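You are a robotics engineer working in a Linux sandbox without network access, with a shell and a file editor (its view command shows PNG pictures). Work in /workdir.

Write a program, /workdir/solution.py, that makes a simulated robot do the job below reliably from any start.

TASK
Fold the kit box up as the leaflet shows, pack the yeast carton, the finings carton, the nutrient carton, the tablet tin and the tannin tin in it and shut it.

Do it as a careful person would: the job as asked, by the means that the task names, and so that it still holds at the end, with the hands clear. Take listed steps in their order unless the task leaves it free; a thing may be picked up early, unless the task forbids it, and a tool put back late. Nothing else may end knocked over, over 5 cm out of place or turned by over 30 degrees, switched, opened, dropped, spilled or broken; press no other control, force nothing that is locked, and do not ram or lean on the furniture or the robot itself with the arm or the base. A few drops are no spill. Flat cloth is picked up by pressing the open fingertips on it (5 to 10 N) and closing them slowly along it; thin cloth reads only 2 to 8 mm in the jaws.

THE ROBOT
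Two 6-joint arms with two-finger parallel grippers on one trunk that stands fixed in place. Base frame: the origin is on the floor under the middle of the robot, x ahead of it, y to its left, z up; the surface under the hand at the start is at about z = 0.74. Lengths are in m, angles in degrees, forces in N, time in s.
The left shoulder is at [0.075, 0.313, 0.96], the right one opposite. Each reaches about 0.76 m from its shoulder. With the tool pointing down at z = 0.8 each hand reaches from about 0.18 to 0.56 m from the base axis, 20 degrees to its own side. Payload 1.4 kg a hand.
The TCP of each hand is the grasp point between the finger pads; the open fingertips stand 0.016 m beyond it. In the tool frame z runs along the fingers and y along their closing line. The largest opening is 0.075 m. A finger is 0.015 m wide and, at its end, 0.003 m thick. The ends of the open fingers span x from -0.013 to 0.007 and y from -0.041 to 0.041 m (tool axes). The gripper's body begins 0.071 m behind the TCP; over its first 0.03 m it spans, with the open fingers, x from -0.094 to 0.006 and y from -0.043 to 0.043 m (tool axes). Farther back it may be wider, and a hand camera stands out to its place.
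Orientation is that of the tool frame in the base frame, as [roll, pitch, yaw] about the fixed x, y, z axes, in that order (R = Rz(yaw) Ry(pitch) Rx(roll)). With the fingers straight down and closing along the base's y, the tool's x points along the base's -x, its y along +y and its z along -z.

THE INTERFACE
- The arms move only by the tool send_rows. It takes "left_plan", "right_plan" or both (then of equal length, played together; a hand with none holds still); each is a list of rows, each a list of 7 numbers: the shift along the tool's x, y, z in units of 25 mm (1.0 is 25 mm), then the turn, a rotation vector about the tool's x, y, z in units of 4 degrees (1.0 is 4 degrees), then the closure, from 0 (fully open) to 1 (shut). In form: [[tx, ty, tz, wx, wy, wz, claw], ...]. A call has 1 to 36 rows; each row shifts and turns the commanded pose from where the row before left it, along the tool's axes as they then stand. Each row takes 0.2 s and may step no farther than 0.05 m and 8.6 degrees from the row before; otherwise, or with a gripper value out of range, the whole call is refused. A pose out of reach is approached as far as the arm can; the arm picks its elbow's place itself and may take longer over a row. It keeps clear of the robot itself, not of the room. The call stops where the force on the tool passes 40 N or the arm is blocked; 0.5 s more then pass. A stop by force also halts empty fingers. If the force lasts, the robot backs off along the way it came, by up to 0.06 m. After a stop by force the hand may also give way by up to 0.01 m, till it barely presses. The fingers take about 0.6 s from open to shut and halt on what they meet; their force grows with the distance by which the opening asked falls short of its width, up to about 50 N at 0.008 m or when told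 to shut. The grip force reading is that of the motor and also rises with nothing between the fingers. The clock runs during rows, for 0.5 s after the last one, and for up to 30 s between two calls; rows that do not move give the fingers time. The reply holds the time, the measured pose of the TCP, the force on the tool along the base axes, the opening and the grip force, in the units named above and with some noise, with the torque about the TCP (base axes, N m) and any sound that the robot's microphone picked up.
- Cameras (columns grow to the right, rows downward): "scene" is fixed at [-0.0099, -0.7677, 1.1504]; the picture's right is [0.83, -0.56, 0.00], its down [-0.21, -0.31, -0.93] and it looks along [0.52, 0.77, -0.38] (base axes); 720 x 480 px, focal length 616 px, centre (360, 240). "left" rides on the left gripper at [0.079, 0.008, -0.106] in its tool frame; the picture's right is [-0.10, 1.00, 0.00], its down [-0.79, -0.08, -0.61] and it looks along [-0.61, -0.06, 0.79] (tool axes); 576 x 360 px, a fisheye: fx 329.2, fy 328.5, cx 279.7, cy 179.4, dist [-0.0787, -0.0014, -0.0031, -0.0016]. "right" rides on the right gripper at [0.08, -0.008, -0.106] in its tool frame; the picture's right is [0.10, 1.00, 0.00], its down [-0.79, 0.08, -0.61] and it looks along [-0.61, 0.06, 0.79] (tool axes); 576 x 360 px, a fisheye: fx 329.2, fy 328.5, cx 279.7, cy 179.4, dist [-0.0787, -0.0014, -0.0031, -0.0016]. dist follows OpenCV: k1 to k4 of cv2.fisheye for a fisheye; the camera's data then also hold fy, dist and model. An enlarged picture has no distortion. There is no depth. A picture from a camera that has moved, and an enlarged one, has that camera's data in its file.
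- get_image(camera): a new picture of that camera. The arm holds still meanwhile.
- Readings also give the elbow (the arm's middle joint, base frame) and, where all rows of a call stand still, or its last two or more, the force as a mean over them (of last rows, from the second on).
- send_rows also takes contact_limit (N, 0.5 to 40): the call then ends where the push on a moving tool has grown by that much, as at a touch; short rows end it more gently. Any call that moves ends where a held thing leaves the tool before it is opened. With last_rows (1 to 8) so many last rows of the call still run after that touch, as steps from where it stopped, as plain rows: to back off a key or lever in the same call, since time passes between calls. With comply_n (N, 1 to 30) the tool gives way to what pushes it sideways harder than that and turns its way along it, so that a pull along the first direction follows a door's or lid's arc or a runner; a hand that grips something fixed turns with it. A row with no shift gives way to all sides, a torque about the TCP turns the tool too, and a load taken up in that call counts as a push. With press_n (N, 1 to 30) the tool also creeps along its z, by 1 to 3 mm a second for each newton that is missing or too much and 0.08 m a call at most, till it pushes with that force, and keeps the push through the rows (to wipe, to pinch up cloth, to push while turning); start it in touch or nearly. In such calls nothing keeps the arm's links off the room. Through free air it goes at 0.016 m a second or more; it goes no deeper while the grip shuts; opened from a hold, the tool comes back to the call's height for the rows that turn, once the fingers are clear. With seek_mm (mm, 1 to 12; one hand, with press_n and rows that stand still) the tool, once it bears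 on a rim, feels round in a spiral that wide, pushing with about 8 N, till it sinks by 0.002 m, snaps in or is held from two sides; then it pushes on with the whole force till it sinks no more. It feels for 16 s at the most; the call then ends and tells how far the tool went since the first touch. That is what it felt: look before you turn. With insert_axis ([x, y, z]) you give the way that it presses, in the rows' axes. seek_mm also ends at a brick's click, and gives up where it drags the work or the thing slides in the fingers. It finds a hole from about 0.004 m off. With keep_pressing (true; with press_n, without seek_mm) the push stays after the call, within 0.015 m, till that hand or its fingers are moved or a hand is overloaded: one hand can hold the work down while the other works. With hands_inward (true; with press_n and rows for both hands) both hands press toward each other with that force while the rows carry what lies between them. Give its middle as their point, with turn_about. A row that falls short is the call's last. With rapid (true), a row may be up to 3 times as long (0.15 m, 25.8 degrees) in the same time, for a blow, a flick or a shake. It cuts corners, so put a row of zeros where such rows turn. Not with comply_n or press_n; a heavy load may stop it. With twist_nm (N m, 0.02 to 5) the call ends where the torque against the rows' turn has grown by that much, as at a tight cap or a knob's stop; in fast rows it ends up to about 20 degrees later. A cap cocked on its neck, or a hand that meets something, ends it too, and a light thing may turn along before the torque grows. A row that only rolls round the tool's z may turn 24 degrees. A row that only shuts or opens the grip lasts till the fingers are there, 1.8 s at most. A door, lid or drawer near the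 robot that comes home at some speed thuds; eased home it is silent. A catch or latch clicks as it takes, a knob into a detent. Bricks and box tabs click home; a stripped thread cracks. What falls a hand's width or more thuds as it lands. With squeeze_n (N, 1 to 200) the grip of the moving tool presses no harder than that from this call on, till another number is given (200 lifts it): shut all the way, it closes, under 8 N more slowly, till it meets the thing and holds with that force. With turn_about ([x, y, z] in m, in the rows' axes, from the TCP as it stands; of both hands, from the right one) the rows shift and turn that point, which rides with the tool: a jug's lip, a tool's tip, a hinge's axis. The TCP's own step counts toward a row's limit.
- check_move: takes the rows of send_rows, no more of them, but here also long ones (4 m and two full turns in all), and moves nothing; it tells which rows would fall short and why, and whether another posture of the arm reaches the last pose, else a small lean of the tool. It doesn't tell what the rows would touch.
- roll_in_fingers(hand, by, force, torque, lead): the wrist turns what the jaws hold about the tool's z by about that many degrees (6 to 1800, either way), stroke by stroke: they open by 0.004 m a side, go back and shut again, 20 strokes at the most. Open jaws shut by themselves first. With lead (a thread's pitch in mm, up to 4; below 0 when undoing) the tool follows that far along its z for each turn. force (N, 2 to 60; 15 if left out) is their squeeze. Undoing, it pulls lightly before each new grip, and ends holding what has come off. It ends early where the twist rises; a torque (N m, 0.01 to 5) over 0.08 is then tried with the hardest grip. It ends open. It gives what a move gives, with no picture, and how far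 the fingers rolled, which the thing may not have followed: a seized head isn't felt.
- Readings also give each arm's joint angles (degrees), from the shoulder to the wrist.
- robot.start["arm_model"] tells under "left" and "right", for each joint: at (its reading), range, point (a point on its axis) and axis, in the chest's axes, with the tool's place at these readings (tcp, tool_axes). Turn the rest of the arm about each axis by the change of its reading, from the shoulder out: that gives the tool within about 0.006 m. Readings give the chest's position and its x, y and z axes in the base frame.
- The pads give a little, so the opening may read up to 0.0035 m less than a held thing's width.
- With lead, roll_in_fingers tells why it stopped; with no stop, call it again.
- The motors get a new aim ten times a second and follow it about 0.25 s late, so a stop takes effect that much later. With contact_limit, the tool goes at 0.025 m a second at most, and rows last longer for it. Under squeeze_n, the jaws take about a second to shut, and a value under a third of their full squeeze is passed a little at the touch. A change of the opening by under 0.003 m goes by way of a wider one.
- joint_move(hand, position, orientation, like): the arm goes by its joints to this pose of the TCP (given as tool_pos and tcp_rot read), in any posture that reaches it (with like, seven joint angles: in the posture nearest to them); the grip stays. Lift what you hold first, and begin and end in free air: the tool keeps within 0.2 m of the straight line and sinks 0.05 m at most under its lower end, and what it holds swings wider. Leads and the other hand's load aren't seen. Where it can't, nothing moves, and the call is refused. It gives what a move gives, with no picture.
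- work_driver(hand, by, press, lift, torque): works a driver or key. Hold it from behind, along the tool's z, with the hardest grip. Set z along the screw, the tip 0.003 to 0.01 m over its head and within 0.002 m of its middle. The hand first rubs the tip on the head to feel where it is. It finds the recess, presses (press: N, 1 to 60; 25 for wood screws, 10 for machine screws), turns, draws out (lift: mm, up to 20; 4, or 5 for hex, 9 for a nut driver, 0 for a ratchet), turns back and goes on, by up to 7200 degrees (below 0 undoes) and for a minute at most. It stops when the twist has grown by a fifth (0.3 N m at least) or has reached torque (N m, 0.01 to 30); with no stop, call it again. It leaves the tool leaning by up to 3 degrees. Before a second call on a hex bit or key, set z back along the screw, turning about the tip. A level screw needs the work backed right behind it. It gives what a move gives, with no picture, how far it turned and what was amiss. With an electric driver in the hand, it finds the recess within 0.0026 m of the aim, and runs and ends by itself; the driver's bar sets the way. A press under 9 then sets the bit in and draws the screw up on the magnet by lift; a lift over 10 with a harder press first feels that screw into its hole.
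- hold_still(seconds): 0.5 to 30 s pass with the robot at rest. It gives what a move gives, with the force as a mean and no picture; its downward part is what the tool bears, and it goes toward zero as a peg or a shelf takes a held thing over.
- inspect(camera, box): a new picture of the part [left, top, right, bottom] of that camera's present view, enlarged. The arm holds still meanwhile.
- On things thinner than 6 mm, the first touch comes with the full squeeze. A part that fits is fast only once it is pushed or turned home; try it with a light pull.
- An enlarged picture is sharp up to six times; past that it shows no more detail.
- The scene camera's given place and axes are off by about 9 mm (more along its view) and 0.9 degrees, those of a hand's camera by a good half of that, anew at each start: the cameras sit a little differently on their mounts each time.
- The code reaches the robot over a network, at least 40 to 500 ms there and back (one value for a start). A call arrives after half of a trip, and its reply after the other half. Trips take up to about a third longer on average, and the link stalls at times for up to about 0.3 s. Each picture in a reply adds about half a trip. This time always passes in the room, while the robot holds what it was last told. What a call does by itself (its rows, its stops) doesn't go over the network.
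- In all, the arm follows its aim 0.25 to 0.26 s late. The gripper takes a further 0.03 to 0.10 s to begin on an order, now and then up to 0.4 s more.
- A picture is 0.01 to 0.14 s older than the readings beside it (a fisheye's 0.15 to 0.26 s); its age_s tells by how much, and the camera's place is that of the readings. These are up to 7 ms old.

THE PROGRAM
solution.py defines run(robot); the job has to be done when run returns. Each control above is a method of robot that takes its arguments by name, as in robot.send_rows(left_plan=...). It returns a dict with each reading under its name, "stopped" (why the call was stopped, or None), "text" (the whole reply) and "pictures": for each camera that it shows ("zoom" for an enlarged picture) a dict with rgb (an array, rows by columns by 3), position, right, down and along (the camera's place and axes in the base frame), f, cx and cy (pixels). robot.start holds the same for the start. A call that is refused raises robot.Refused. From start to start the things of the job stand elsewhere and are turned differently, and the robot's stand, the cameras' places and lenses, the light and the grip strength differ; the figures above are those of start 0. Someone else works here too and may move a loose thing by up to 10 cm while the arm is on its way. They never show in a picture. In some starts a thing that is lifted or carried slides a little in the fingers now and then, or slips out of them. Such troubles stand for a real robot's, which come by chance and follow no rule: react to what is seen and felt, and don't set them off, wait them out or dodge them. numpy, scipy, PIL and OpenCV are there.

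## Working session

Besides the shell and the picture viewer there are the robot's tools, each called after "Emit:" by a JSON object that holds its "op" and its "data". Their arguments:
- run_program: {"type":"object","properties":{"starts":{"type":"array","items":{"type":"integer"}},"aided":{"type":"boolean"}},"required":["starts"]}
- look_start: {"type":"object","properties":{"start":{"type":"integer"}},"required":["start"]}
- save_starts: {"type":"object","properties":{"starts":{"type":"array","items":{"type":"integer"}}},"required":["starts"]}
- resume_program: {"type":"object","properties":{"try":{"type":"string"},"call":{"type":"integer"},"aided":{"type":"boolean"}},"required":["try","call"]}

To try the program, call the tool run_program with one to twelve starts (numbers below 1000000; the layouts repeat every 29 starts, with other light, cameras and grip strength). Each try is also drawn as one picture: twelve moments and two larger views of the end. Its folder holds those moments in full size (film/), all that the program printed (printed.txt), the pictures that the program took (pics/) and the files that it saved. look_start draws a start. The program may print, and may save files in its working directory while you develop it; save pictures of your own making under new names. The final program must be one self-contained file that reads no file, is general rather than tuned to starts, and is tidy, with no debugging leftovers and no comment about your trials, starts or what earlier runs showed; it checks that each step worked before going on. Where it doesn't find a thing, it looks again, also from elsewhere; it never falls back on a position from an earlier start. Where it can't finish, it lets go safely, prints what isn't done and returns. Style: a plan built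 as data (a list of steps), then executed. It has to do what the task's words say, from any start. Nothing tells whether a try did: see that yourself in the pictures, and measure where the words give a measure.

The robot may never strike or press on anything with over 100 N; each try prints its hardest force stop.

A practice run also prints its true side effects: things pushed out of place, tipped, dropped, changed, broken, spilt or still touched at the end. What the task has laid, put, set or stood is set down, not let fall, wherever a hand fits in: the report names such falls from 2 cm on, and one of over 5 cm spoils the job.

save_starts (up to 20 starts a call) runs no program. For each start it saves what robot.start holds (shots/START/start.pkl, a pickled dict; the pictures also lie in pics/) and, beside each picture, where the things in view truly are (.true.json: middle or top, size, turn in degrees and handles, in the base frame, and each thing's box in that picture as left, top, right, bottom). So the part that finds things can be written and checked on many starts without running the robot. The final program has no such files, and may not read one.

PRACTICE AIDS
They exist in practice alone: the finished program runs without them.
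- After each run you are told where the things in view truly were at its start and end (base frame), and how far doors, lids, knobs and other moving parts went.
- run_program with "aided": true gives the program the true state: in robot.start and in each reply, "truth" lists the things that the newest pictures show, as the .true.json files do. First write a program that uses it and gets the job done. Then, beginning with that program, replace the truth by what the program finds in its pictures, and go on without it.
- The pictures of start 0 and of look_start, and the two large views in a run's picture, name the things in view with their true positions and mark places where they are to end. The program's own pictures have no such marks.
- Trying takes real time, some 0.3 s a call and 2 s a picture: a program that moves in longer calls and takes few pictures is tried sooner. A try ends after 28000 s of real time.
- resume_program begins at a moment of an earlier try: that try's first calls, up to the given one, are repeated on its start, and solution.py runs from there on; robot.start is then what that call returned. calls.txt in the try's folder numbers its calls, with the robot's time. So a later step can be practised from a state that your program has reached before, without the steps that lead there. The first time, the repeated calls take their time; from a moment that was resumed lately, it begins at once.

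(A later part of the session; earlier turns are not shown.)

```bash
cd /workdir/runs; for k in 'side+' 'side-' 'wing+' 'wing-' flap; do echo "== $k"; grep -h -o " $k=1[3-9][0-9]" */trace.txt | sort | uniq -c | sort -k2 | tail -6 | tr '\n' ' '; echo; done; grep -n "overfold" 0*/trace.txt | cut -c1-170 | head -40; grep -n "wing+=\|wing-=\|flap=" 063_start12/trace.txt | cut -c1-150 | awk 'NR<=60' | grep -E "=1[0-9][0-9]|=7[5-9]|=8[0-9]"
```

```text
== side+
      1  side+=136       1  side+=138       1  side+=139       1  side+=140       2  side+=142       1  side+=144 
== side-
      1  side-=135       1  side-=136       1  side-=138       1  side-=139       3  side-=140       1  side-=143 
== wing+
      1  wing+=131       1  wing+=137       2  wing+=140 
== wing-
      1  wing-=137       1  wing-=140       1  wing-=142 
== flap
      1  flap=137       1  flap=140       1  flap=144 
037_start12/trace.txt:97:149 overfold R(96,-1,64) m(-5,-1,1) z(-0,0) F(2,0,-0) o75.0 g0
037_start12/trace.txt:98:150 overfold R(96,0,24) m(-3,0,1) z(21,0) F(2,0,0) o75.0 g0
037_start12/trace.txt:99:151 overfold R(95,1,17) m(-3,1,-1) z(21,0) F(-1,-0,15) o74.7 g0
037_start12/trace.txt:100:152 overfold R(71,1,17) m(-3,1,-2) z(41,0) F(2,-1,13) o40.8 g0 side+=120
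037_start12/trace.txt:103:155 overfold R(99,2,63) m(-1,4,-0) z(-0,0) F(-2,1,-1) o74.6 g0 box=382,-115,741,-165,0 side+=82 fe+=-2 be+=-2
039_start12/trace.txt:6:161 overfold R(-105,1,61) m(1,1,-2) z(0,0) F(-3,-1,-0) o75.0 g0
039_start12/trace.txt:7:162 overfold R(-104,2,12) m(2,2,-6) z(-12,0) F(-3,-0,-1) o75.0 g0 side-=51
039_start12/trace.txt:8:163 overfold R(-103,-0,9) m(3,-0,-3) z(-12,0) F(1,-0,17) o74.9 g0
039_start12/trace.txt:9:164 overfold R(-111,-1,17) m(-5,-2,-6) z(-50,1) F(-2,1,15) o45.3 g1 box=342,-125,741,-163,0 side-=58
039_start12/trace.txt:16:171 overfold R(-117,-5,47) m(9,-6,-16) z(3,-0) F(3,1,0) o75.1 g0 box=346,-121,741,-165,0 side-=43
039_start12/trace.txt:49:201 overfold R(108,4,60) m(4,4,-3) z(1,1) F(2,0,-1) o74.8 g0
039_start12/trace.txt:50:202 overfold R(106,4,16) m(3,4,-3) z(16,2) F(2,-0,0) o74.8 g0
039_start12/trace.txt:51:203 overfold R(105,4,13) m(2,4,-0) z(16,1) F(-0,2,19) o74.1 g0
039_start12/trace.txt:52:204 overfold R(99,3,20) m(17,3,-2) z(28,1) F(-3,1,3) o60.1 g0 side+=73 STOP row 4 (right hand): the force on the to
039_start12/trace.txt:56:208 overfold R(110,1,59) m(-9,1,-4) z(-3,-0) F(-1,-0,-1) o75.0 g0 side+=82 fe+=0 be+=0
042_start12/trace.txt:53:204 overfold R(100,24,64) m(-1,-1,1) z(-0,-0) F(2,0,0) o75.2 g0
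042_start12/trace.txt:54:205 overfold R(92,23,28) m(-5,-2,3) z(22,-0) F(2,-0,0) o75.2 g0
042_start12/trace.txt:55:206 overfold R(94,26,19) m(-4,1,0) z(23,0) F(1,1,16) o74.5 g0
042_start12/trace.txt:56:207 overfold R(74,27,21) m(2,2,0) z(50,0) F(5,-0,16) o41.3 g0 side+=119
042_start12/trace.txt:60:211 overfold R(111,24,56) m(-3,-1,-7) z(-1,0) F(-1,0,-0) o75.0 g0 side+=82 fe+=0 be+=0
043_start12/trace.txt:49:200 overfold R(98,0,63) m(-3,0,-0) z(-1,-0) F(2,-1,0) o74.5 g0
043_start12/trace.txt:50:201 overfold R(96,-1,26) m(-2,-1,2) z(22,0) F(2,-0,2) o74.5 g0
043_start12/trace.txt:51:202 overfold R(95,2,19) m(-2,2,-0) z(22,-0) F(-0,-0,16) o74.4 g0
043_start12/trace.txt:52:203 overfold R(79,2,19) m(5,2,0) z(43,-0) F(3,-1,14) o38.0 g0 side+=117
043_start12/trace.txt:55:206 overfold R(111,1,62) m(0,0,-1) z(-0,-0) F(-2,1,-1) o74.7 g0 box=381,-202,741,-175,0 side+=81 fe+=-1 be+=-1
063_start12/trace.txt:127:505 overfold R(100,204,57) m(-3,-1,-6) z(-1,-0) F(1,-0,-1) o74.5 g0
063_start12/trace.txt:128:506 overfold R(94,205,26) m(-7,-0,3) z(19,0) F(3,-0,1) o74.5 g0
063_start12/trace.txt:129:507 overfold R(97,205,17) m(-4,-0,-0) z(21,-0) F(-1,1,17) o74.2 g0
063_start12/trace.txt:130:508 overfold R(78,206,18) m(4,1,2) z(44,-0) F(3,-1,14) o36.8 g0 wing+=115
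063_start12/trace.txt:133:511 overfold R(101,205,65) m(-5,1,2) z(-1,0) F(-2,0,-1) o74.6 g0 wing+=79
063_start12/trace.txt:259:631 overfold R(27,295,67) m(-3,5,4) z(-1,0) F(-1,1,-0) o75.1 g0
063_start12/trace.txt:260:632 overfold R(28,286,24) m(-2,-1,0) z(-1,22) F(-0,0,1) o75.1 g0
063_start12/trace.txt:261:633 overfold R(30,286,18) m(0,-1,-0) z(-0,22) F(1,-0,15) o74.5 g0
063_start12/trace.txt:262:634 overfold R(29,262,19) m(-2,2,2) z(-1,50) F(1,2,16) o38.4 g0 flap=114
063_start12/trace.txt:265:637 overfold R(29,288,59) m(-2,-2,-4) z(-0,-1) F(0,0,-1) o75.0 g0 flap=81
115:495 squeeze R(104,224,24) m(-1,1,10) z(43,-0) F(1,0,13) o20.7 g13 wing+=85
116:496 squeeze R(96,225,12) m(-5,2,1) z(43,-0) F(-0,1,10) o8.8 g2 box=362,-157,742,-172,0 wing+=120 STOP row 7 (right hand): the held thing left
117:497 squeeze L(-5,-77,79) m(0,-0,-0) z(0,1) F(-1,1,-0) o30.7 g0 R(93,224,9) m(-8,2,-2) z(42,-0) F(1,2,7) o8.5 g0 wing+=122
118:498 squeeze R(91,223,7) m(-6,1,-1) z(42,-0) F(3,1,10) o2.4 g30 wing+=131
119:499 stroke R(98,223,8) m(5,-2,4) z(-5,-1) F(1,-0,13) o2.4 g30 box=362,-155,742,-172,0 wing+=85
130:508 overfold R(78,206,18) m(4,1,2) z(44,-0) F(3,-1,14) o36.8 g0 wing+=115
131:509 squeeze R(73,205,12) m(3,0,0) z(44,-1) F(4,1,21) o20.3 g0 wing+=140
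132:510 squeeze R(81,207,4) m(5,1,1) z(-0,1) F(-1,0,19) o36.3 g1 wing+=84
133:511 overfold R(101,205,65) m(-5,1,2) z(-1,0) F(-2,0,-1) o74.6 g0 wing+=79
208:583 stroke R(-103,221,18) m(-5,1,2) z(-51,2) F(6,-1,18) o28.3 g17 box=366,-163,742,-171,0 wing-=88
209:584 squeeze R(-100,221,27) m(-19,4,16) z(-55,2) F(5,-2,16) o19.3 g0 box=385,-163,742,-171,0 wing-=104 STOP row 6 (right hand): the held thing left
211:586 squeeze R(-92,220,14) m(-11,3,7) z(-51,0) F(-3,2,5) o3.8 g3 box=387,-160,742,-173,0 wing-=137 STOP row 9 (right hand): the arm was blocked
212:587 stroke R(-96,218,1) m(-7,1,-0) z(5,0) F(1,1,8) o3.8 g2 box=389,-160,742,-173,0 wing-=86
213:588 stroke R(-100,212,39) m(6,-4,-10) z(3,-1) F(-2,-0,-1) o27.7 g0 box=386,-159,742,-174,0 wing-=78
249:622 stroke R(32,292,18) m(2,-3,0) z(0,48) F(0,-3,14) o27.0 g12 flap=88
250:623 squeeze R(37,284,14) m(4,2,1) z(2,51) F(1,0,10) o14.8 g1 box=384,-154,742,-173,0 flap=119 STOP row 5 (right hand): the held thing left
252:625 squeeze R(36,278,6) m(3,1,-2) z(1,49) F(1,3,8) o3.4 g2 flap=137
253:626 stroke R(35,283,3) m(2,3,0) z(0,-6) F(2,0,7) o3.3 g3 flap=85
254:627 stroke R(29,289,51) m(-4,1,-1) z(-2,-1) F(-1,1,-0) o27.2 g0 flap=76
262:634 overfold R(29,262,19) m(-2,2,2) z(-1,50) F(1,2,16) o38.4 g0 flap=114
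263:635 squeeze R(29,257,11) m(-2,1,-2) z(-1,49) F(1,2,21) o17.7 g0 flap=144
264:636 squeeze R(29,269,3) m(-2,2,0) z(-1,1) F(2,-0,16) o33.8 g0 flap=88
265:637 overfold R(29,288,59) m(-2,-2,-4) z(-0,-1) F(0,0,-1) o75.0 g0 flap=81
293:660 lift_lid R(37,104,189) m(-3,2,-14) z(-22,51) F(2,6,-7) o3.3 g27 box=385,-153,746,-173,4 flap=50 lid=78
```

```bash
cd /workdir/runs; grep -E "(fe|be)[+-]=" 043_start12/trace.txt 044_start12/trace.txt 042_start12/trace.txt | grep -E "turn_ear" | sed -e 's/_start12.trace.txt//' -e 's/ m(.*g[0-9]*//' | cut -c1-120 | head -50; sed -n 1,45p ../dev/room.py
```

```text
043:214 turn_ear L(67,-101,25) side+=89 fe+=39
043:215 turn_ear L(41,-18,25) side+=84 fe+=146
043:216 turn_ear L(66,-80,93) side+=75 fe+=77
043:227 turn_ear R(-65,-114,11) front=-2 side-=87 fe-=34
043:228 turn_ear R(-48,-114,26) box=449,-226,766,-142,6 front=-10 top=8 inner=7 back=-2 side-=99 fe-=52
043:229 turn_ear R(-51,-111,17) left
043:240 turn_ear R(-62,-98,23) side-=83 fe-=55
043:241 turn_ear R(-50,-66,23) box=441,-243,742,-145,0 side-=94 fe-=94
043:242 turn_ear R(-80,-109,91) side-=80 fe-=51
043:252 turn_ear R(-51,-86,26) side-=84 fe-=74
043:253 turn_ear R(-43,-36,19) side-=92 fe-=134
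043:254 turn_ear R(-77,-100,97) side-=78 fe-=71
043:277 turn_ear R(-64,108,22) side-=84 be-=35
043:278 turn_ear R(-47,30,19) side-=87 be-=142
043:279 turn_ear R(-73,93,83) side-=76 be-=75
043:289 turn_ear R(77,95,20) box=424,-237,742,-164,0 side+=80 be+=30
043:290 turn_ear R(69,37,16) box=426,-230,741,-164,0 side+=82 be+=135
043:291 turn_ear R(89,93,83) side+=79 be+=69
042:222 turn_ear R(63,-113,20) side+=90 fe+=34
042:223 turn_ear R(71,-44,20) side+=83 fe+=134
042:224 turn_ear R(72,-94,69) side+=80 fe+=70
042:236 turn_ear R(-67,-118,11) side-=82 fe-=33
042:237 turn_ear R(-31,-63,26) box=442,-187,742,-148,0 side-=90 fe-=104
042:238 turn_ear R(-69,-97,67) side-=69 fe-=54
042:249 turn_ear L(-58,-68,20) fe-=78
042:250 turn_ear L(-65,-34,29) fe-=123
042:251 turn_ear L(-80,-83,68) fe-=64
042:274 turn_ear R(-70,114,16) be-=28
042:275 turn_ear R(-68,42,27) box=404,-189,741,-168,0 side-=73 be-=134
042:276 turn_ear R(-85,86,72) side-=68 be-=71
042:287 turn_ear R(57,105,20) side+=81 be+=45
042:288 turn_ear R(65,42,22) side+=63 be+=120
042:289 turn_ear R(61,85,72) side+=65 be+=58
042:300 turn_ear R(57,72,12) side+=67 be+=72
042:301 turn_ear R(63,40,22) side+=61 be+=118
042:302 turn_ear R(80,81,68) side+=65 be+=66


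# ---------------------------------------------------------------- room to move
# A finger from its end on: place along the tool's z, its back along x, its thickness
FINGER = np.array([(0.016, -0.007, 0.003), (0.0, -0.018, 0.008), (-0.015, -0.028, 0.012), (-0.03, -0.04, 0.016),
                   (-0.045, -0.06, 0.02), (-0.052, -0.094, 0.02), (-0.065, -0.094, 0.023)])


def make_hand():
    """Points on the hand (tool frame), and the way each goes as the jaws open."""
    finger = []
    for z, back, thick in FINGER:
        finger += [(x, y, z) for x in np.linspace(back, 0.007, 2 + int(-back / 0.03)) for y in (0.0, thick)]
    finger = np.array(finger)
    body = list(itertools.product(np.linspace(-0.094, 0.006, 5), (-0.043, 0, 0.043), (-0.071, -0.101)))
    body += itertools.product((0.025, 0.05, 0.075, 0.098), (-0.02, 0.02), (-0.09, -0.125))
    body += [(-0.044 + 0.034 * np.cos(a), 0.034 * np.sin(a), z) for a in np.arange(6) * np.pi / 3 for z in (-0.13, -0.165)]
    return (np.vstack([finger, finger * [1, -1, 1], body]),
            np.outer([0.5] * len(finger) + [-0.5] * len(finger) + [0.0] * len(body), [0, 1, 0]))


HAND, HAND_OPENS = make_hand()
LINKS = np.array([[1 - s, s, 0, 0] for s in (0.5, 0.75)] + [[0, 1 - s, s, 0] for s in np.linspace(0, 1, 6)]
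                 + [[0, 0, 0.5, 0.5], [0, 0, 0, 1]])
CELL = 0.005
GRID = np.stack(np.meshgrid(np.arange(0.0, 0.9, CELL), np.arange(-0.8, 0.7, CELL), indexing='ij'), -1)
GIRTH = np.r_[np.zeros(len(HAND)), np.full(len(LINKS), 0.038)]


def hand_points(tool, opening):
    return apply(tool, HAND + HAND_OPENS * opening)


def finger_edges(tool, opening):
    """Points close together along the fingers' outer edges."""
    rows = np.vstack([np.linspace(a, b, 8, endpoint=False) for a, b in zip(FINGER[:4], FINGER[1:])])
    return apply(tool, [(x, side * (opening / 2 + thick), z) for z, back, thick in rows for x in (back, 0.007) for side in (1, -1)])


def footprint(box):
    """Points round the parts of the box that lie low, in the base frame."""
    points = []
    for name, frame in panel_frames(box.angles).items():
        outline = np.c_[PANELS[name][3], np.zeros(len(PANELS[name][3]))]
        for a, b in zip(outline, np.roll(outline, 1, 0)):
```

```bash
cd /workdir/dev; cat arms.py; sed -n 45,110p room.py; cat dbg.py
```

```text
# ---------------------------------------------------------------- arms
TIP = 0.016            # the fingertips' ends lie this far beyond the TCP
FULL_OPENING = 0.075
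MOST_LEAD = 0.115      # an aim farther than this from the hand counts as a blocked arm
FLEX = np.radians([0.02, 0.055, 0.03, 0.25, 0.2, 0.0])      # what the joints give, unseen by the motors, for each N m
LINK_MASS = (0.0, 1.2, 0.9, 0.45, 0.4, 0.8)


def read_pose(reply, side):
    rotation = Rotation.from_euler('xyz', reply[side + '_tcp_rot'], degrees=True).as_matrix()
    return pose(rotation, reply[side + '_tool_pos'])


def read_camera(picture):
    axes = np.array([picture['right'], picture['down'], picture['along']], float).T
    return pose(Rotation.from_matrix(axes).as_matrix(), picture['position'])


def hand(tip, along, camera_side):
    """Tool pose with the fingertips' middle at tip, fingers pointing along, camera toward camera_side."""
    z = unit(along)
    x = unit(np.asarray(camera_side, float) - z * np.dot(camera_side, z))
    return pose(np.array([x, np.cross(z, x), z]).T, np.asarray(tip, float) - TIP * z)


class Way:
    """One row's goal: true tool pose, opening, and the force (base axes) to bear with at a point of the tool."""

    def __init__(self, tool, opening, force=(0, 0, 0), at=(0, 0, TIP)):
        self.tool, self.opening, self.force, self.at = tool, opening, np.array(force, float), np.array(at, float)


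class Arm:
    """One arm with its errors: motor readings, joint friction and the camera's seat."""

    def __init__(self, side, start):
        self.side = side
        self.chain = Chain(start['arm_model'][side], pose(np.array(start['chest axes']).T, start['chest position']))
        self.read = self.chain.zero.copy()
        self.aim = self.read.copy()
        self.lean = np.zeros(6)          # the way each joint last moved
        self.friction = np.radians([[0.4, 1.25, 0.75, 1.1, 1.0, 0.75], [0.45, 1.3, 1.4, 1.0, 0.85, 0.85]])
        self.softness = 1 / np.array([80.0, 80.0, 80.0, 10.0, 10.0, 10.0])
        self.bearing = np.zeros(6)       # how far the aim lies beyond the goal, to bear on something
        self.errors = np.zeros(24)       # joint offsets, sag, play, camera shift, camera turn
        self.seat = inv(read_pose(start, side)) @ read_camera(start['pictures'][side])
        self.mask = None
        self.take(start)
        self.goal = self.read.copy()
        self.asked = self.opening

    def take(self, reply):
        if self.side + '_tool_pos' not in reply:
            return
        seed = np.radians(reply[self.side + '_joint angles'])[self.chain.used]
        self.read = self.chain.solve(read_pose(reply, self.side), seed, -0.1)[0]
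        self.opening, self.grip = reply[self.side + '_opening'], reply[self.side + '_finger_force']
        self.force = np.array(reply.get(self.side + '_mean force', reply[self.side + '_ft_force']))

    def gravity(self, q):
        tool, points, axes = self.chain.frames(q)
        centres = [points[1], (points[1] + points[2]) / 2, (points[2] + points[3]) / 2, points[4], points[5],
                   apply(tool, [-0.04, 0, -0.09])]
        levers = np.array(centres)[None] - points[:, None]
        moments = np.cross(levers, [0, 0, -9.81]) * (np.triu(np.ones((6, 6))) * LINK_MASS)[..., None]
        return np.einsum('jk,jk->j', axes, moments.sum(1))

    def state(self):
        return self.read.copy(), self.gravity(self.read) - (0, 6.5, 4.8, 0, 0, 0), self.lean.copy()

    @staticmethod
    def correction(state, errors):
        _, load, lean = state
        return errors[:6] + errors[6:12] * load + errors[12:18] * lean

    def mount(self, errors=None):
        errors = self.errors if errors is None else errors
        return pose(self.seat[:3, :3] @ rot(errors[21:24]), self.seat[:3, 3] + errors[18:21])

    def joints(self, state=None, errors=None):
        if state is None:
            return self.joints(self.state()) - self.flex()
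        return state[0] + self.correction(state, self.errors if errors is None else errors)

    def flex(self):
        return FLEX * (self.aim - self.read - self.drag()) / self.softness

    def tool(self, state=None, errors=None):
        return self.chain.forward(self.joints(state, errors))

    def camera(self, state=None, errors=None):
        return self.tool(state, errors) @ self.mount(errors)

    def goal_joints(self):
        return self.joints((self.goal, *self.state()[1:]))

    def solve(self, tool, seed=None, margin=0.03):
        """True joint angles for a true tool pose, and how far they miss it."""
        offset = self.errors[:6]
        chain = self.chain
        low, high = chain.low, chain.high
        chain.low, chain.high = low + offset, high + offset
        out = chain.solve(tool, self.joints() if seed is None else seed, margin)
        chain.low, chain.high = low, high
        return out

    def drag(self):
        return np.where(self.lean > 0, self.friction[0], self.friction[1]) * self.lean

    def aims(self, ways):
        """Motor aims that take the true tool along the ways, friction and contact force allowed for."""
        q, out = self.goal_joints(), []
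        for way in ways:
            q, _ = self.solve(way.tool, q)
            load = self.gravity(q) - (0, 6.5, 4.8, 0, 0, 0)
            step = q - self.correction((q, load, self.lean), self.errors) - self.goal
            self.lean = np.clip(self.lean + step / np.radians(0.12), -1, 1)
            self.goal = q - self.correction((q, load, self.lean), self.errors)
            tool, jac = self.chain.jacobian(q)
            torque = jac.T @ np.r_[way.force, np.cross(tool[:3, :3] @ way.at, way.force)]
            self.bearing = (self.softness + FLEX) * torque
            self.bearing *= min(1.0, MOST_LEAD / (np.linalg.norm(jac[:3] @ (self.bearing + self.drag())) + 1e-9))
            out.append((self.goal + self.drag() + self.bearing, way.opening))
        return out

    def rebase(self, way):
        """Take this way as the present goal; the joints rest, so their friction is as it was."""
        lean = self.lean
        self.aims([way])
        self.lean = lean

    def row(self, aim, opening):
        step = inv(self.chain.forward(self.aim)) @ self.chain.forward(aim)
        self.aim, self.asked = aim, opening
        closure = float(np.clip(1 - opening / FULL_OPENING, 0, 1))
        return [*map(float, step[:3, 3] / 0.025), *map(float, np.degrees(rotvec(step[:3, :3])) / 4), closure]

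    def learn_friction(self, moved):
        """After a move in free air: how far each joint that moved stayed behind its aim."""
        for j in np.flatnonzero((np.abs(moved) > np.radians(0.3)) & (moved * self.lean > 0) & (np.abs(self.lean) > 0.99)):
            lag = np.clip((self.aim[j] - self.read[j]) * self.lean[j], 0, np.radians(2.6))
            self.friction[int(self.lean[j] < 0), j] += 0.7 * (lag - self.friction[int(self.lean[j] < 0), j])


def between(a, b, step=0.02, angle=5.0):
    """Ways from a (left out) to b."""
    distance, turned = gap(a.tool, b.tool)
    count = max(1, int(np.ceil(max(distance / step, turned / angle, abs(a.opening - b.opening) / 0.02))))
    shift = pose(position=(0, 0, TIP))
    return [Way(blend(a.tool @ shift, b.tool @ shift, s) @ inv(shift), a.opening + (b.opening - a.opening) * s,
                a.force + (b.force - a.force) * s, a.at + (b.at - a.at) * s)
            for s in np.arange(1, count + 1) / count]


class Mover:
    """Sends rows to the robot and keeps the arms' state."""

    def __init__(self, robot):
        self.robot = robot
        self.arms = {side: Arm(side, robot.start) for side in ('left', 'right')}
        self.clicks = 0

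    @staticmethod
    def short_steps(steps):
        """Split steps, each {arm: (motor aim, opening)}, so that no row is too long."""
        out, last, waiting = [], {arm: arm.aim for arm in steps[0]}, steps[::-1]
        while waiting:
            step = waiting.pop()
            gaps = [gap(arm.chain.forward(last[arm]), arm.chain.forward(aim)) for arm, (aim, _) in step.items()]
            parts = int(np.ceil(np.max(np.array(gaps) / (0.044, 7.8))))
            if parts > 1:
                waiting += [{arm: (last[arm] + (aim - last[arm]) * share, opening) for arm, (aim, opening) in step.items()}
                            for share in np.arange(parts, 0, -1) / parts]
            else:
                out.append(step)
                last = {arm: aim for arm, (aim, _) in step.items()}
        return out

    def send(self, aims, carrying=False, **options):
        """aims: {arm: [(motor aim, opening)]}.  Returns why the robot stopped, or None.

        Card that yields to the jaws is reported as a lost hold; unless something is carried, the rows then go on.
        """
        count = max(len(v) for v in aims.values())
        steps = self.short_steps([{arm: v[min(k, len(v) - 1)] for arm, v in aims.items()} for k in range(count)])
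        idle = {arm: (arm.aim, arm.asked) for arm in self.arms.values() if arm not in aims}
        lapses = 0
        while steps:
            reply = self.robot.send_rows(**{arm.side + '_plan': [arm.row(*step[arm]) for step in steps[:36]] for arm in steps[0]}, **options)
            self.clicks += sum(line.count('click') for line in reply['text'].split('\n') if line.startswith('heard'))
            for arm in self.arms.values():
                arm.take(reply)
            trouble = reply['stopped'] or ('out of reach' if 'out of reach' in reply['text'] else None)
            if not trouble:
                steps = steps[36:]
            elif 'left the tool' in trouble and not carrying and lapses < 4:
                row, lapses = int(re.search(r'row (\d+)', trouble + ' row 1').group(1)), lapses + 1
                for arm in self.arms.values():
                    arm.aim = arm.read.copy()
                steps = self.short_steps([{**idle, **step} for step in steps[row - 1:] + steps[-1:]])
            else:
                for arm in self.arms.values() if 'now the measured one' in trouble else aims:
                    self.reseat(arm, reply)
                return trouble
        return None

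    def reseat(self, arm, reply):
        """After a move was cut short, make the arm's present pose its aim again."""
        side = arm.side
        arm.aim, arm.goal = arm.read.copy(), arm.read.copy()
        arm.lean, arm.bearing = np.zeros((2, 6))
        if 'commanded pose is now the measured one' in (reply['stopped'] or ''):
            return
        try:
            arm.take(self.robot.joint_move(hand=side, position=reply[side + '_tool_pos'],
                                           orientation=reply[side + '_tcp_rot'], like=reply[side + '_joint angles']))
        except self.robot.Refused as refusal:
            print('refused', refusal)

    def follow(self, arm, ways, rest=1, free=False, **options):
        before, aims = arm.read.copy(), arm.aims(ways)
        stopped = self.send({arm: aims + aims[-1:] * rest}, **options)
        if free and not stopped:
            arm.learn_friction(arm.read - before)
        return stopped

    def here(self, arm):
        return Way(arm.chain.forward(arm.goal_joints()), arm.asked)

    def line(self, arm, way, step=0.02, angle=5.0, **options):
        return self.follow(arm, between(self.here(arm), way, step, angle), **options)

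    def swing(self, arm, q, opening):
        """Free move by the joints to true joint angles q."""
        start = arm.goal_joints()
        distance, turned = gap(arm.chain.forward(start), arm.chain.forward(q))
        count = int(max(np.abs(q - start).max() / np.radians(6), distance / 0.03, turned / 7)) + 1
        shares = np.r_[np.arange(1, count) / count, 1 - 0.35 / count, 1.0]
        return self.follow(arm, [Way(arm.chain.forward(start + (q - start) * s), opening) for s in shares], free=True)

    def trim(self, arm, within=0.001, rounds=2):
        """Nudge the joints that rest off their goal, till the fingertips are where they were sent."""
        for _ in range(rounds):
            miss, before = arm.goal - arm.read, arm.read.copy()
            _, jac = arm.chain.jacobian(arm.read)
            if np.linalg.norm(jac[:3] @ miss) < within and np.abs(miss).max() < np.radians(0.7):
                return
            off = np.abs(miss) * np.maximum(np.linalg.norm(jac[:3], axis=0), 0.08) > within / 2
            onward = off & (miss * arm.lean > 0) & (np.abs(arm.lean) > 0.99)
            arm.lean = np.where(off, np.sign(miss), arm.lean)
            aim = np.where(onward, arm.aim + miss, np.where(off, arm.goal + 0.9 * arm.drag(), arm.aim))
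            self.send({arm: [(aim, arm.asked)] * 2})
            arm.learn_friction((arm.read - before) * off * 3)
        for a, b in zip(outline, np.roll(outline, 1, 0)):
            points += list(apply(frame, np.linspace(a, b, 1 + int(np.linalg.norm(b - a) / 0.03), endpoint=False)))
    return apply(box.frame(), [point for point in points if point[2] < 0.06])


class Slab:
    """A block that the arms keep clear of."""

    def __init__(self, frame, low, high):
        self.frame, self.low, self.high = frame, np.array(low, float), np.array(high, float)

    def distance(self, points):
        local = apply(inv(self.frame), points)
        outside = np.maximum(self.low - local, local - self.high)
        return np.linalg.norm(np.maximum(outside, 0), axis=-1) + np.minimum(outside.max(-1), 0)


def panel_slabs(box, skip=(), low=False):
    """The panels that stand up from the table; with low, the flat ones too."""
    slabs = []
    for name, frame in panel_frames(box.angles).items():
        outline = np.array(PANELS[name][3])
        if name not in skip and (low or apply(frame, np.c_[outline, np.zeros(len(outline))])[:, 2].max() > 0.008):
            slabs.append(Slab(box.frame() @ frame, [*outline.min(0), -0.002], [*outline.max(0), CARD + 0.002]))
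    return slabs


class Room:
    """What is in the arms' way."""

    def __init__(self):
        self.board = Slab(np.eye(4), [-0.3, -0.455, 0.825], [0.155, 0.455, 0.882])      # the robot's shoulder board
        self.things = {}
        self.free = np.zeros(GRID.shape[:2])      # distance from each point of the table to the nearest thing or edge

    def margin(self, points):
        cells = np.round((points[..., :2] - GRID[0, 0]) / CELL).astype(int)
        return self.free[np.clip(cells[..., 0], 0, len(GRID) - 1), np.clip(cells[..., 1], 0, GRID.shape[1] - 1)]

    @staticmethod
    def postures(arm, ways, motions=np.eye(4)[None]):
        """For each motion of each way: how far the joints keep from their ends (radians), and points on the arm."""
        tools = (motions[:, None] @ np.array([way.tool for way in ways])).reshape(-1, 4, 4)
        q, spare, joints = arm.chain.inverse(tools)
        q = q - arm.errors[:6]
        free = np.minimum(np.minimum(q - arm.chain.low, arm.chain.high - q).min(1) - 0.03, 8 * (spare - 0.008))
        local = np.tile(HAND + HAND_OPENS * np.array([way.opening for way in ways])[:, None, None], (len(motions), 1, 1))
        return free, np.concatenate([local @ tools[:, :3, :3].transpose(0, 2, 1) + tools[:, None, :3, 3], LINKS @ joints], 1)

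    @staticmethod
    def apart(points, others):
        """Ease of two arms beside each other."""
        tree = [cKDTree(others[:, part].reshape(-1, 3)) for part in (GIRTH == 0, GIRTH > 0)]
        least = min((tree[0].query(points)[0] - GIRTH).min(), (tree[1].query(points)[0] - GIRTH - GIRTH.max()).min())
        return 10 * (least - 0.025)

    def ease(self, arm, ways, motions=np.eye(4)[None]):
        """Above 0 where the arm can follow the ways, so moved, with room to spare; 0.1 is about 6 degrees or 1 cm."""
        free, points = self.postures(arm, ways, motions)
        points = points[free > -0.3]
        hands = points[:, GIRTH == 0]
        foot = np.linalg.norm(hands[..., :2] - arm.chain.points[0, :2], axis=-1) - 0.075
        rooms = [np.where(hands[..., 2] > self.board.high[2], foot, 1.0), self.board.distance(hands) - 0.012]
        rooms += [slab.distance(points) - GIRTH - 0.012 for slab in self.things.values()]
        free[free > -0.3] = np.minimum(free[free > -0.3], 10 * np.hstack(rooms).min(1))
        return free.reshape(len(motions), -1).min(1)


import numpy as np, pickle, time, base64, zlib, sys
np.set_printoptions(precision=1,suppress=True,linewidth=200)
SHORT={'left side':'side-','right side':'side+','left front ear':'front ear-','right front ear':'front ear+','left back ear':'back ear-','right back ear':'back ear+','front wall':'front','wall top':'top','inner wall':'inner','back wall':'back','lid':'lid','lid flap':'flap','left lid wing':'wing-','right lid wing':'wing+'}
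class Log:
    def __init__(self, robot):
        self.r=robot; self.start=robot.start; self.Refused=robot.Refused; self.items=[]; self.note={}; self.extra={}; self.mover=None; self.box=None; self.shown={}
        self.items.append(('start',{},self.strip(robot.start),{})); self.truth=robot.start.get('truth',[]); self.n=0; self.last=robot.start
    def strip(self,r):
        o={k:v for k,v in r.items() if k!='pictures'}
        o['pictures']={c:{k:v for k,v in p.items() if k!='rgb'} for c,p in r.get('pictures',{}).items()}
        return o
    def __getattr__(self,n):
        f=getattr(self.r,n)
        def g(**kw):
            r=f(**kw); self.n+=1
            note=dict(self.note)
            if self.mover: note['arms']={s:dict(aim=a.aim.copy(),goal=a.goal.copy(),lean=a.lean.copy(),errors=a.errors.copy(),state=a.state(),camera=a.camera(),tool=a.tool(),opening=a.opening) for s,a in self.mover.arms.items()}
            if self.box: note['box']=(self.box.place.copy(),self.box.table,dict(self.box.angles))
            self.items.append((n,kw,self.strip(r),note))
            if 'truth' in r: self.truth=list({t['name']:t for t in self.truth+r['truth']}.values())
            if n=='send_rows': self.last=r
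            self.trace(n,kw,r)
            if r.get('stopped') and 'left the tool' not in r['stopped']: print('  STOP',self.n,r['stopped'].split(';')[0].replace('(the readings are from after the stop)','').replace('stopped in ',''))
            return r
        return g
    def trace(self,n,kw,r):
        f=sys._getframe(2); names=[]
        while f and len(names)<2:
            if f.f_code.co_name not in ('send','follow','line','g','<lambda>','<listcomp>','swing'): names.append(f.f_code.co_name)
            f=f.f_back
        t=f"{self.n} {names[0][:9]}"
        if n not in ('send_rows',): t+=' '+n
        if self.mover and self.box and self.truth and 'gauge' in self.extra:
            b=self.truebox(); T=self.extra['gauge']@pose(rot([0,0,b[2]]),[b[0],b[1],self.box.table])
            for s,a in self.mover.arms.items():
                if s+'_plan' in kw:
                    a.take(r); tl=inv(T)@a.tool(); p=apply(tl,[0,0,TIP])*1000; g=apply(inv(T)@self.mover.here(a).tool,[0,0,TIP])*1000; F=a.force@T[:3,:3]
                    t+=f" {s[0].upper()}({p[0]:.0f},{p[1]:.0f},{p[2]:.0f}) m({p[0]-g[0]:.0f},{p[1]-g[1]:.0f},{p[2]-g[2]:.0f}) z({np.degrees(np.arcsin(tl[0,2])):.0f},{np.degrees(np.arcsin(tl[1,2])):.0f}) F({F[0]:.0f},{F[1]:.0f},{F[2]:.0f}) o{a.opening*1000:.1f} g{r[s+'_finger_force']:.0f}"
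        if self.truth:
            now=self.true(); old=self.shown
            for k in list(now)+[k for k in old if k not in now]:
                v=now.get(k,0); o=old.get(k,0)
                if (k=='box' and (o==0 or np.abs(np.array(v)-o).max()>1.1)) or (k!='box' and abs(v-o)>1.4):
                    t+=' '+k.replace('front ear','fe').replace('back ear','be')+'='+(f'{v:.0f}' if k!='box' else ','.join(f'{c:.0f}' for c in v)); old[k]=v
            self.shown=old
        for l in r.get('text','').split('\n'):
            if any(w in l for w in ('sound','hear','click','thud')): t+=' ['+l[:60]+']'
        if r.get('stopped'): t+=' STOP '+r['stopped'][11:50]
        open('trace.txt','a').write(t+'\n')
    def say(self,*a):
        t=' '.join(f'{x:.2f}' if isinstance(x,float) else np.array2string(x,precision=2) if isinstance(x,np.ndarray) else str(x) for x in a).replace("'",''); open('trace.txt','a').write('# '+t+'\n')
    def true(self):
        o={}
        for t in self.truth:
            if t['name']=='kit box': o['box']=(*[round(c*1000) for c in t['centre']],t['yaw'],t['tilt'])
            elif t['name'][8:] in SHORT and abs(t['now'])>0.25: o[SHORT[t['name'][8:]]]=round(t['now'],1)
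        return o
    def save(self):
        pickle.dump(self.items,open('log.pkl','wb'))
    def checkpoint(self,name,quiet=False,**extra):
        self.extra.update(extra)
        d=dict(arms={s:{k:v for k,v in a.__dict__.items() if k!='chain'} for s,a in self.mover.arms.items()},box=dict(self.box.__dict__),n=self.n,truth=self.truth,extra={**getattr(self,'extra',{}),**extra},start={k:v for k,v in self.items[0][2].items()})
        pickle.dump(d,open(f'ck_{name}.pkl','wb'))
        if not quiet: print('CHECKPOINT',name,'call',self.n)
    def restore(self):
        d=pickle.loads(zlib.decompress(base64.b64decode(STATE))); self.items[0]=('start',{},d['start'],{})
        self.start=d['start']; mv=Mover(self); self.mover=mv; self.n=d['n']
        for s,a in mv.arms.items(): a.__dict__.update(d['arms'][s])
        self.box=Box(0,0,0,0); self.box.__dict__.update(d['box']); self.extra=d['extra']; box=self.box
        self.truth=list({t['name']:t for t in d['start'].get('truth',[])+d.get('truth',[])+self.truth}.values())
        return mv,self.box
    def zoom(self,centre,half=0.09):
        p=self.items[0][2]['pictures']['scene']; c=apply(inv(read_camera(p)),centre); u,v=project(p,c); h=p['f']*half/c[2]
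        return self.inspect(camera='scene',box=[int(max(0,u-1.5*h)),int(max(0,v-h)),int(min(720,u+1.5*h)),int(min(480,v+h))])
    def usetruth(self):
        for t in self.truth:
            if t['name'][8:] in SHORT: self.box.angles[SHORT[t['name'][8:]]]=t['now']
    def rep(self,tag,side='right'):
        a=self.mover.arms[side]; t=apply(inv(self.box.frame())@a.tool(),[0,0,TIP]); g=apply(inv(self.box.frame())@self.mover.here(a).tool,[0,0,TIP])
        print(self.n,tag,'tip',t*1000,'miss',(t-g)*1000,'F',a.force@self.box.frame()[:3,:3],'o',round(a.opening*1000,1),self.last.get(side+'_finger_force'),str(self.true()).replace("'",''),[l for l in self.last.get('text','').split('\n') if 'sound' in l or 'hear' in l or 'click' in l] or '')
    def ang(self,name):
        return [t['now'] for t in self.truth if SHORT.get(t['name'][8:])==name][0] if any(SHORT.get(t['name'][8:])==name for t in self.truth) else 0.0
    def truebox(self):
        t=[t for t in self.truth if t['name']=='kit box'][0]; return np.array([*t['centre'][:2],np.radians(t['yaw'])])
    def sync(self):
        """box pose and angles from the truth, in the calibrated frame"""
        t=self.truebox(); T=pose(rot([0,0,t[2]]),[t[0],t[1],self.box.table])
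        if 'gauge' not in self.extra: self.extra['gauge']=self.box.frame()@inv(T)
        T=self.extra['gauge']@T; self.box.place=np.array([T[0,3],T[1,3],np.arctan2(T[1,0],T[0,0])]); self.usetruth()
        return self.box.frame()

class Aided(Job):
    def locate(self, arm=None):
        if arm is not None: self.robot.get_image(camera=arm.side)
        self.robot.sync()
        if arm is not None: self.robot.checkpoint(str(self.robot.n),quiet=True)
    def true_room(self, edge=None):
        from scipy.ndimage import distance_transform_edt
        T={t['name']:t for t in self.robot.truth}; G=self.robot.extra['gauge']; P=np.dstack([GRID,np.full(GRID.shape[:2],.74)])
        free=GRID[...,0]>edge
        goods=[t for n,t in T.items() if 'carton' in n or ' tin' in n]; yaw=np.radians(goods[0]['yaw']); R=rot([0,0,yaw]); C=np.array([t['centre'] for t in goods])@R; c=(C.min(0)+C.max(0))/2@R.T
        self.room.things['tray']=Slab(G@pose(R,[c[0],c[1],.74]),[-.1,-.115,0],[.1,.115,.028])
        if 'kit box leaflet' in T:
            l=T['kit box leaflet']; F=G@pose(rot([0,0,np.radians(l['yaw']+90)]),[*l['centre'][:2],.74])
            self.room.things['foot']=Slab(F,[-.1,-.23,0],[.1,.23,.01]); self.room.things['leaflet']=Slab(F@pose(turn([0,1,0],35),[-.095,0,0]),[0,-.23,0],[.01,.23,.32])
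        for s in self.room.things.values(): free&=s.distance(P)>0.001
        self.room.free=distance_transform_edt(free)*CELL
```

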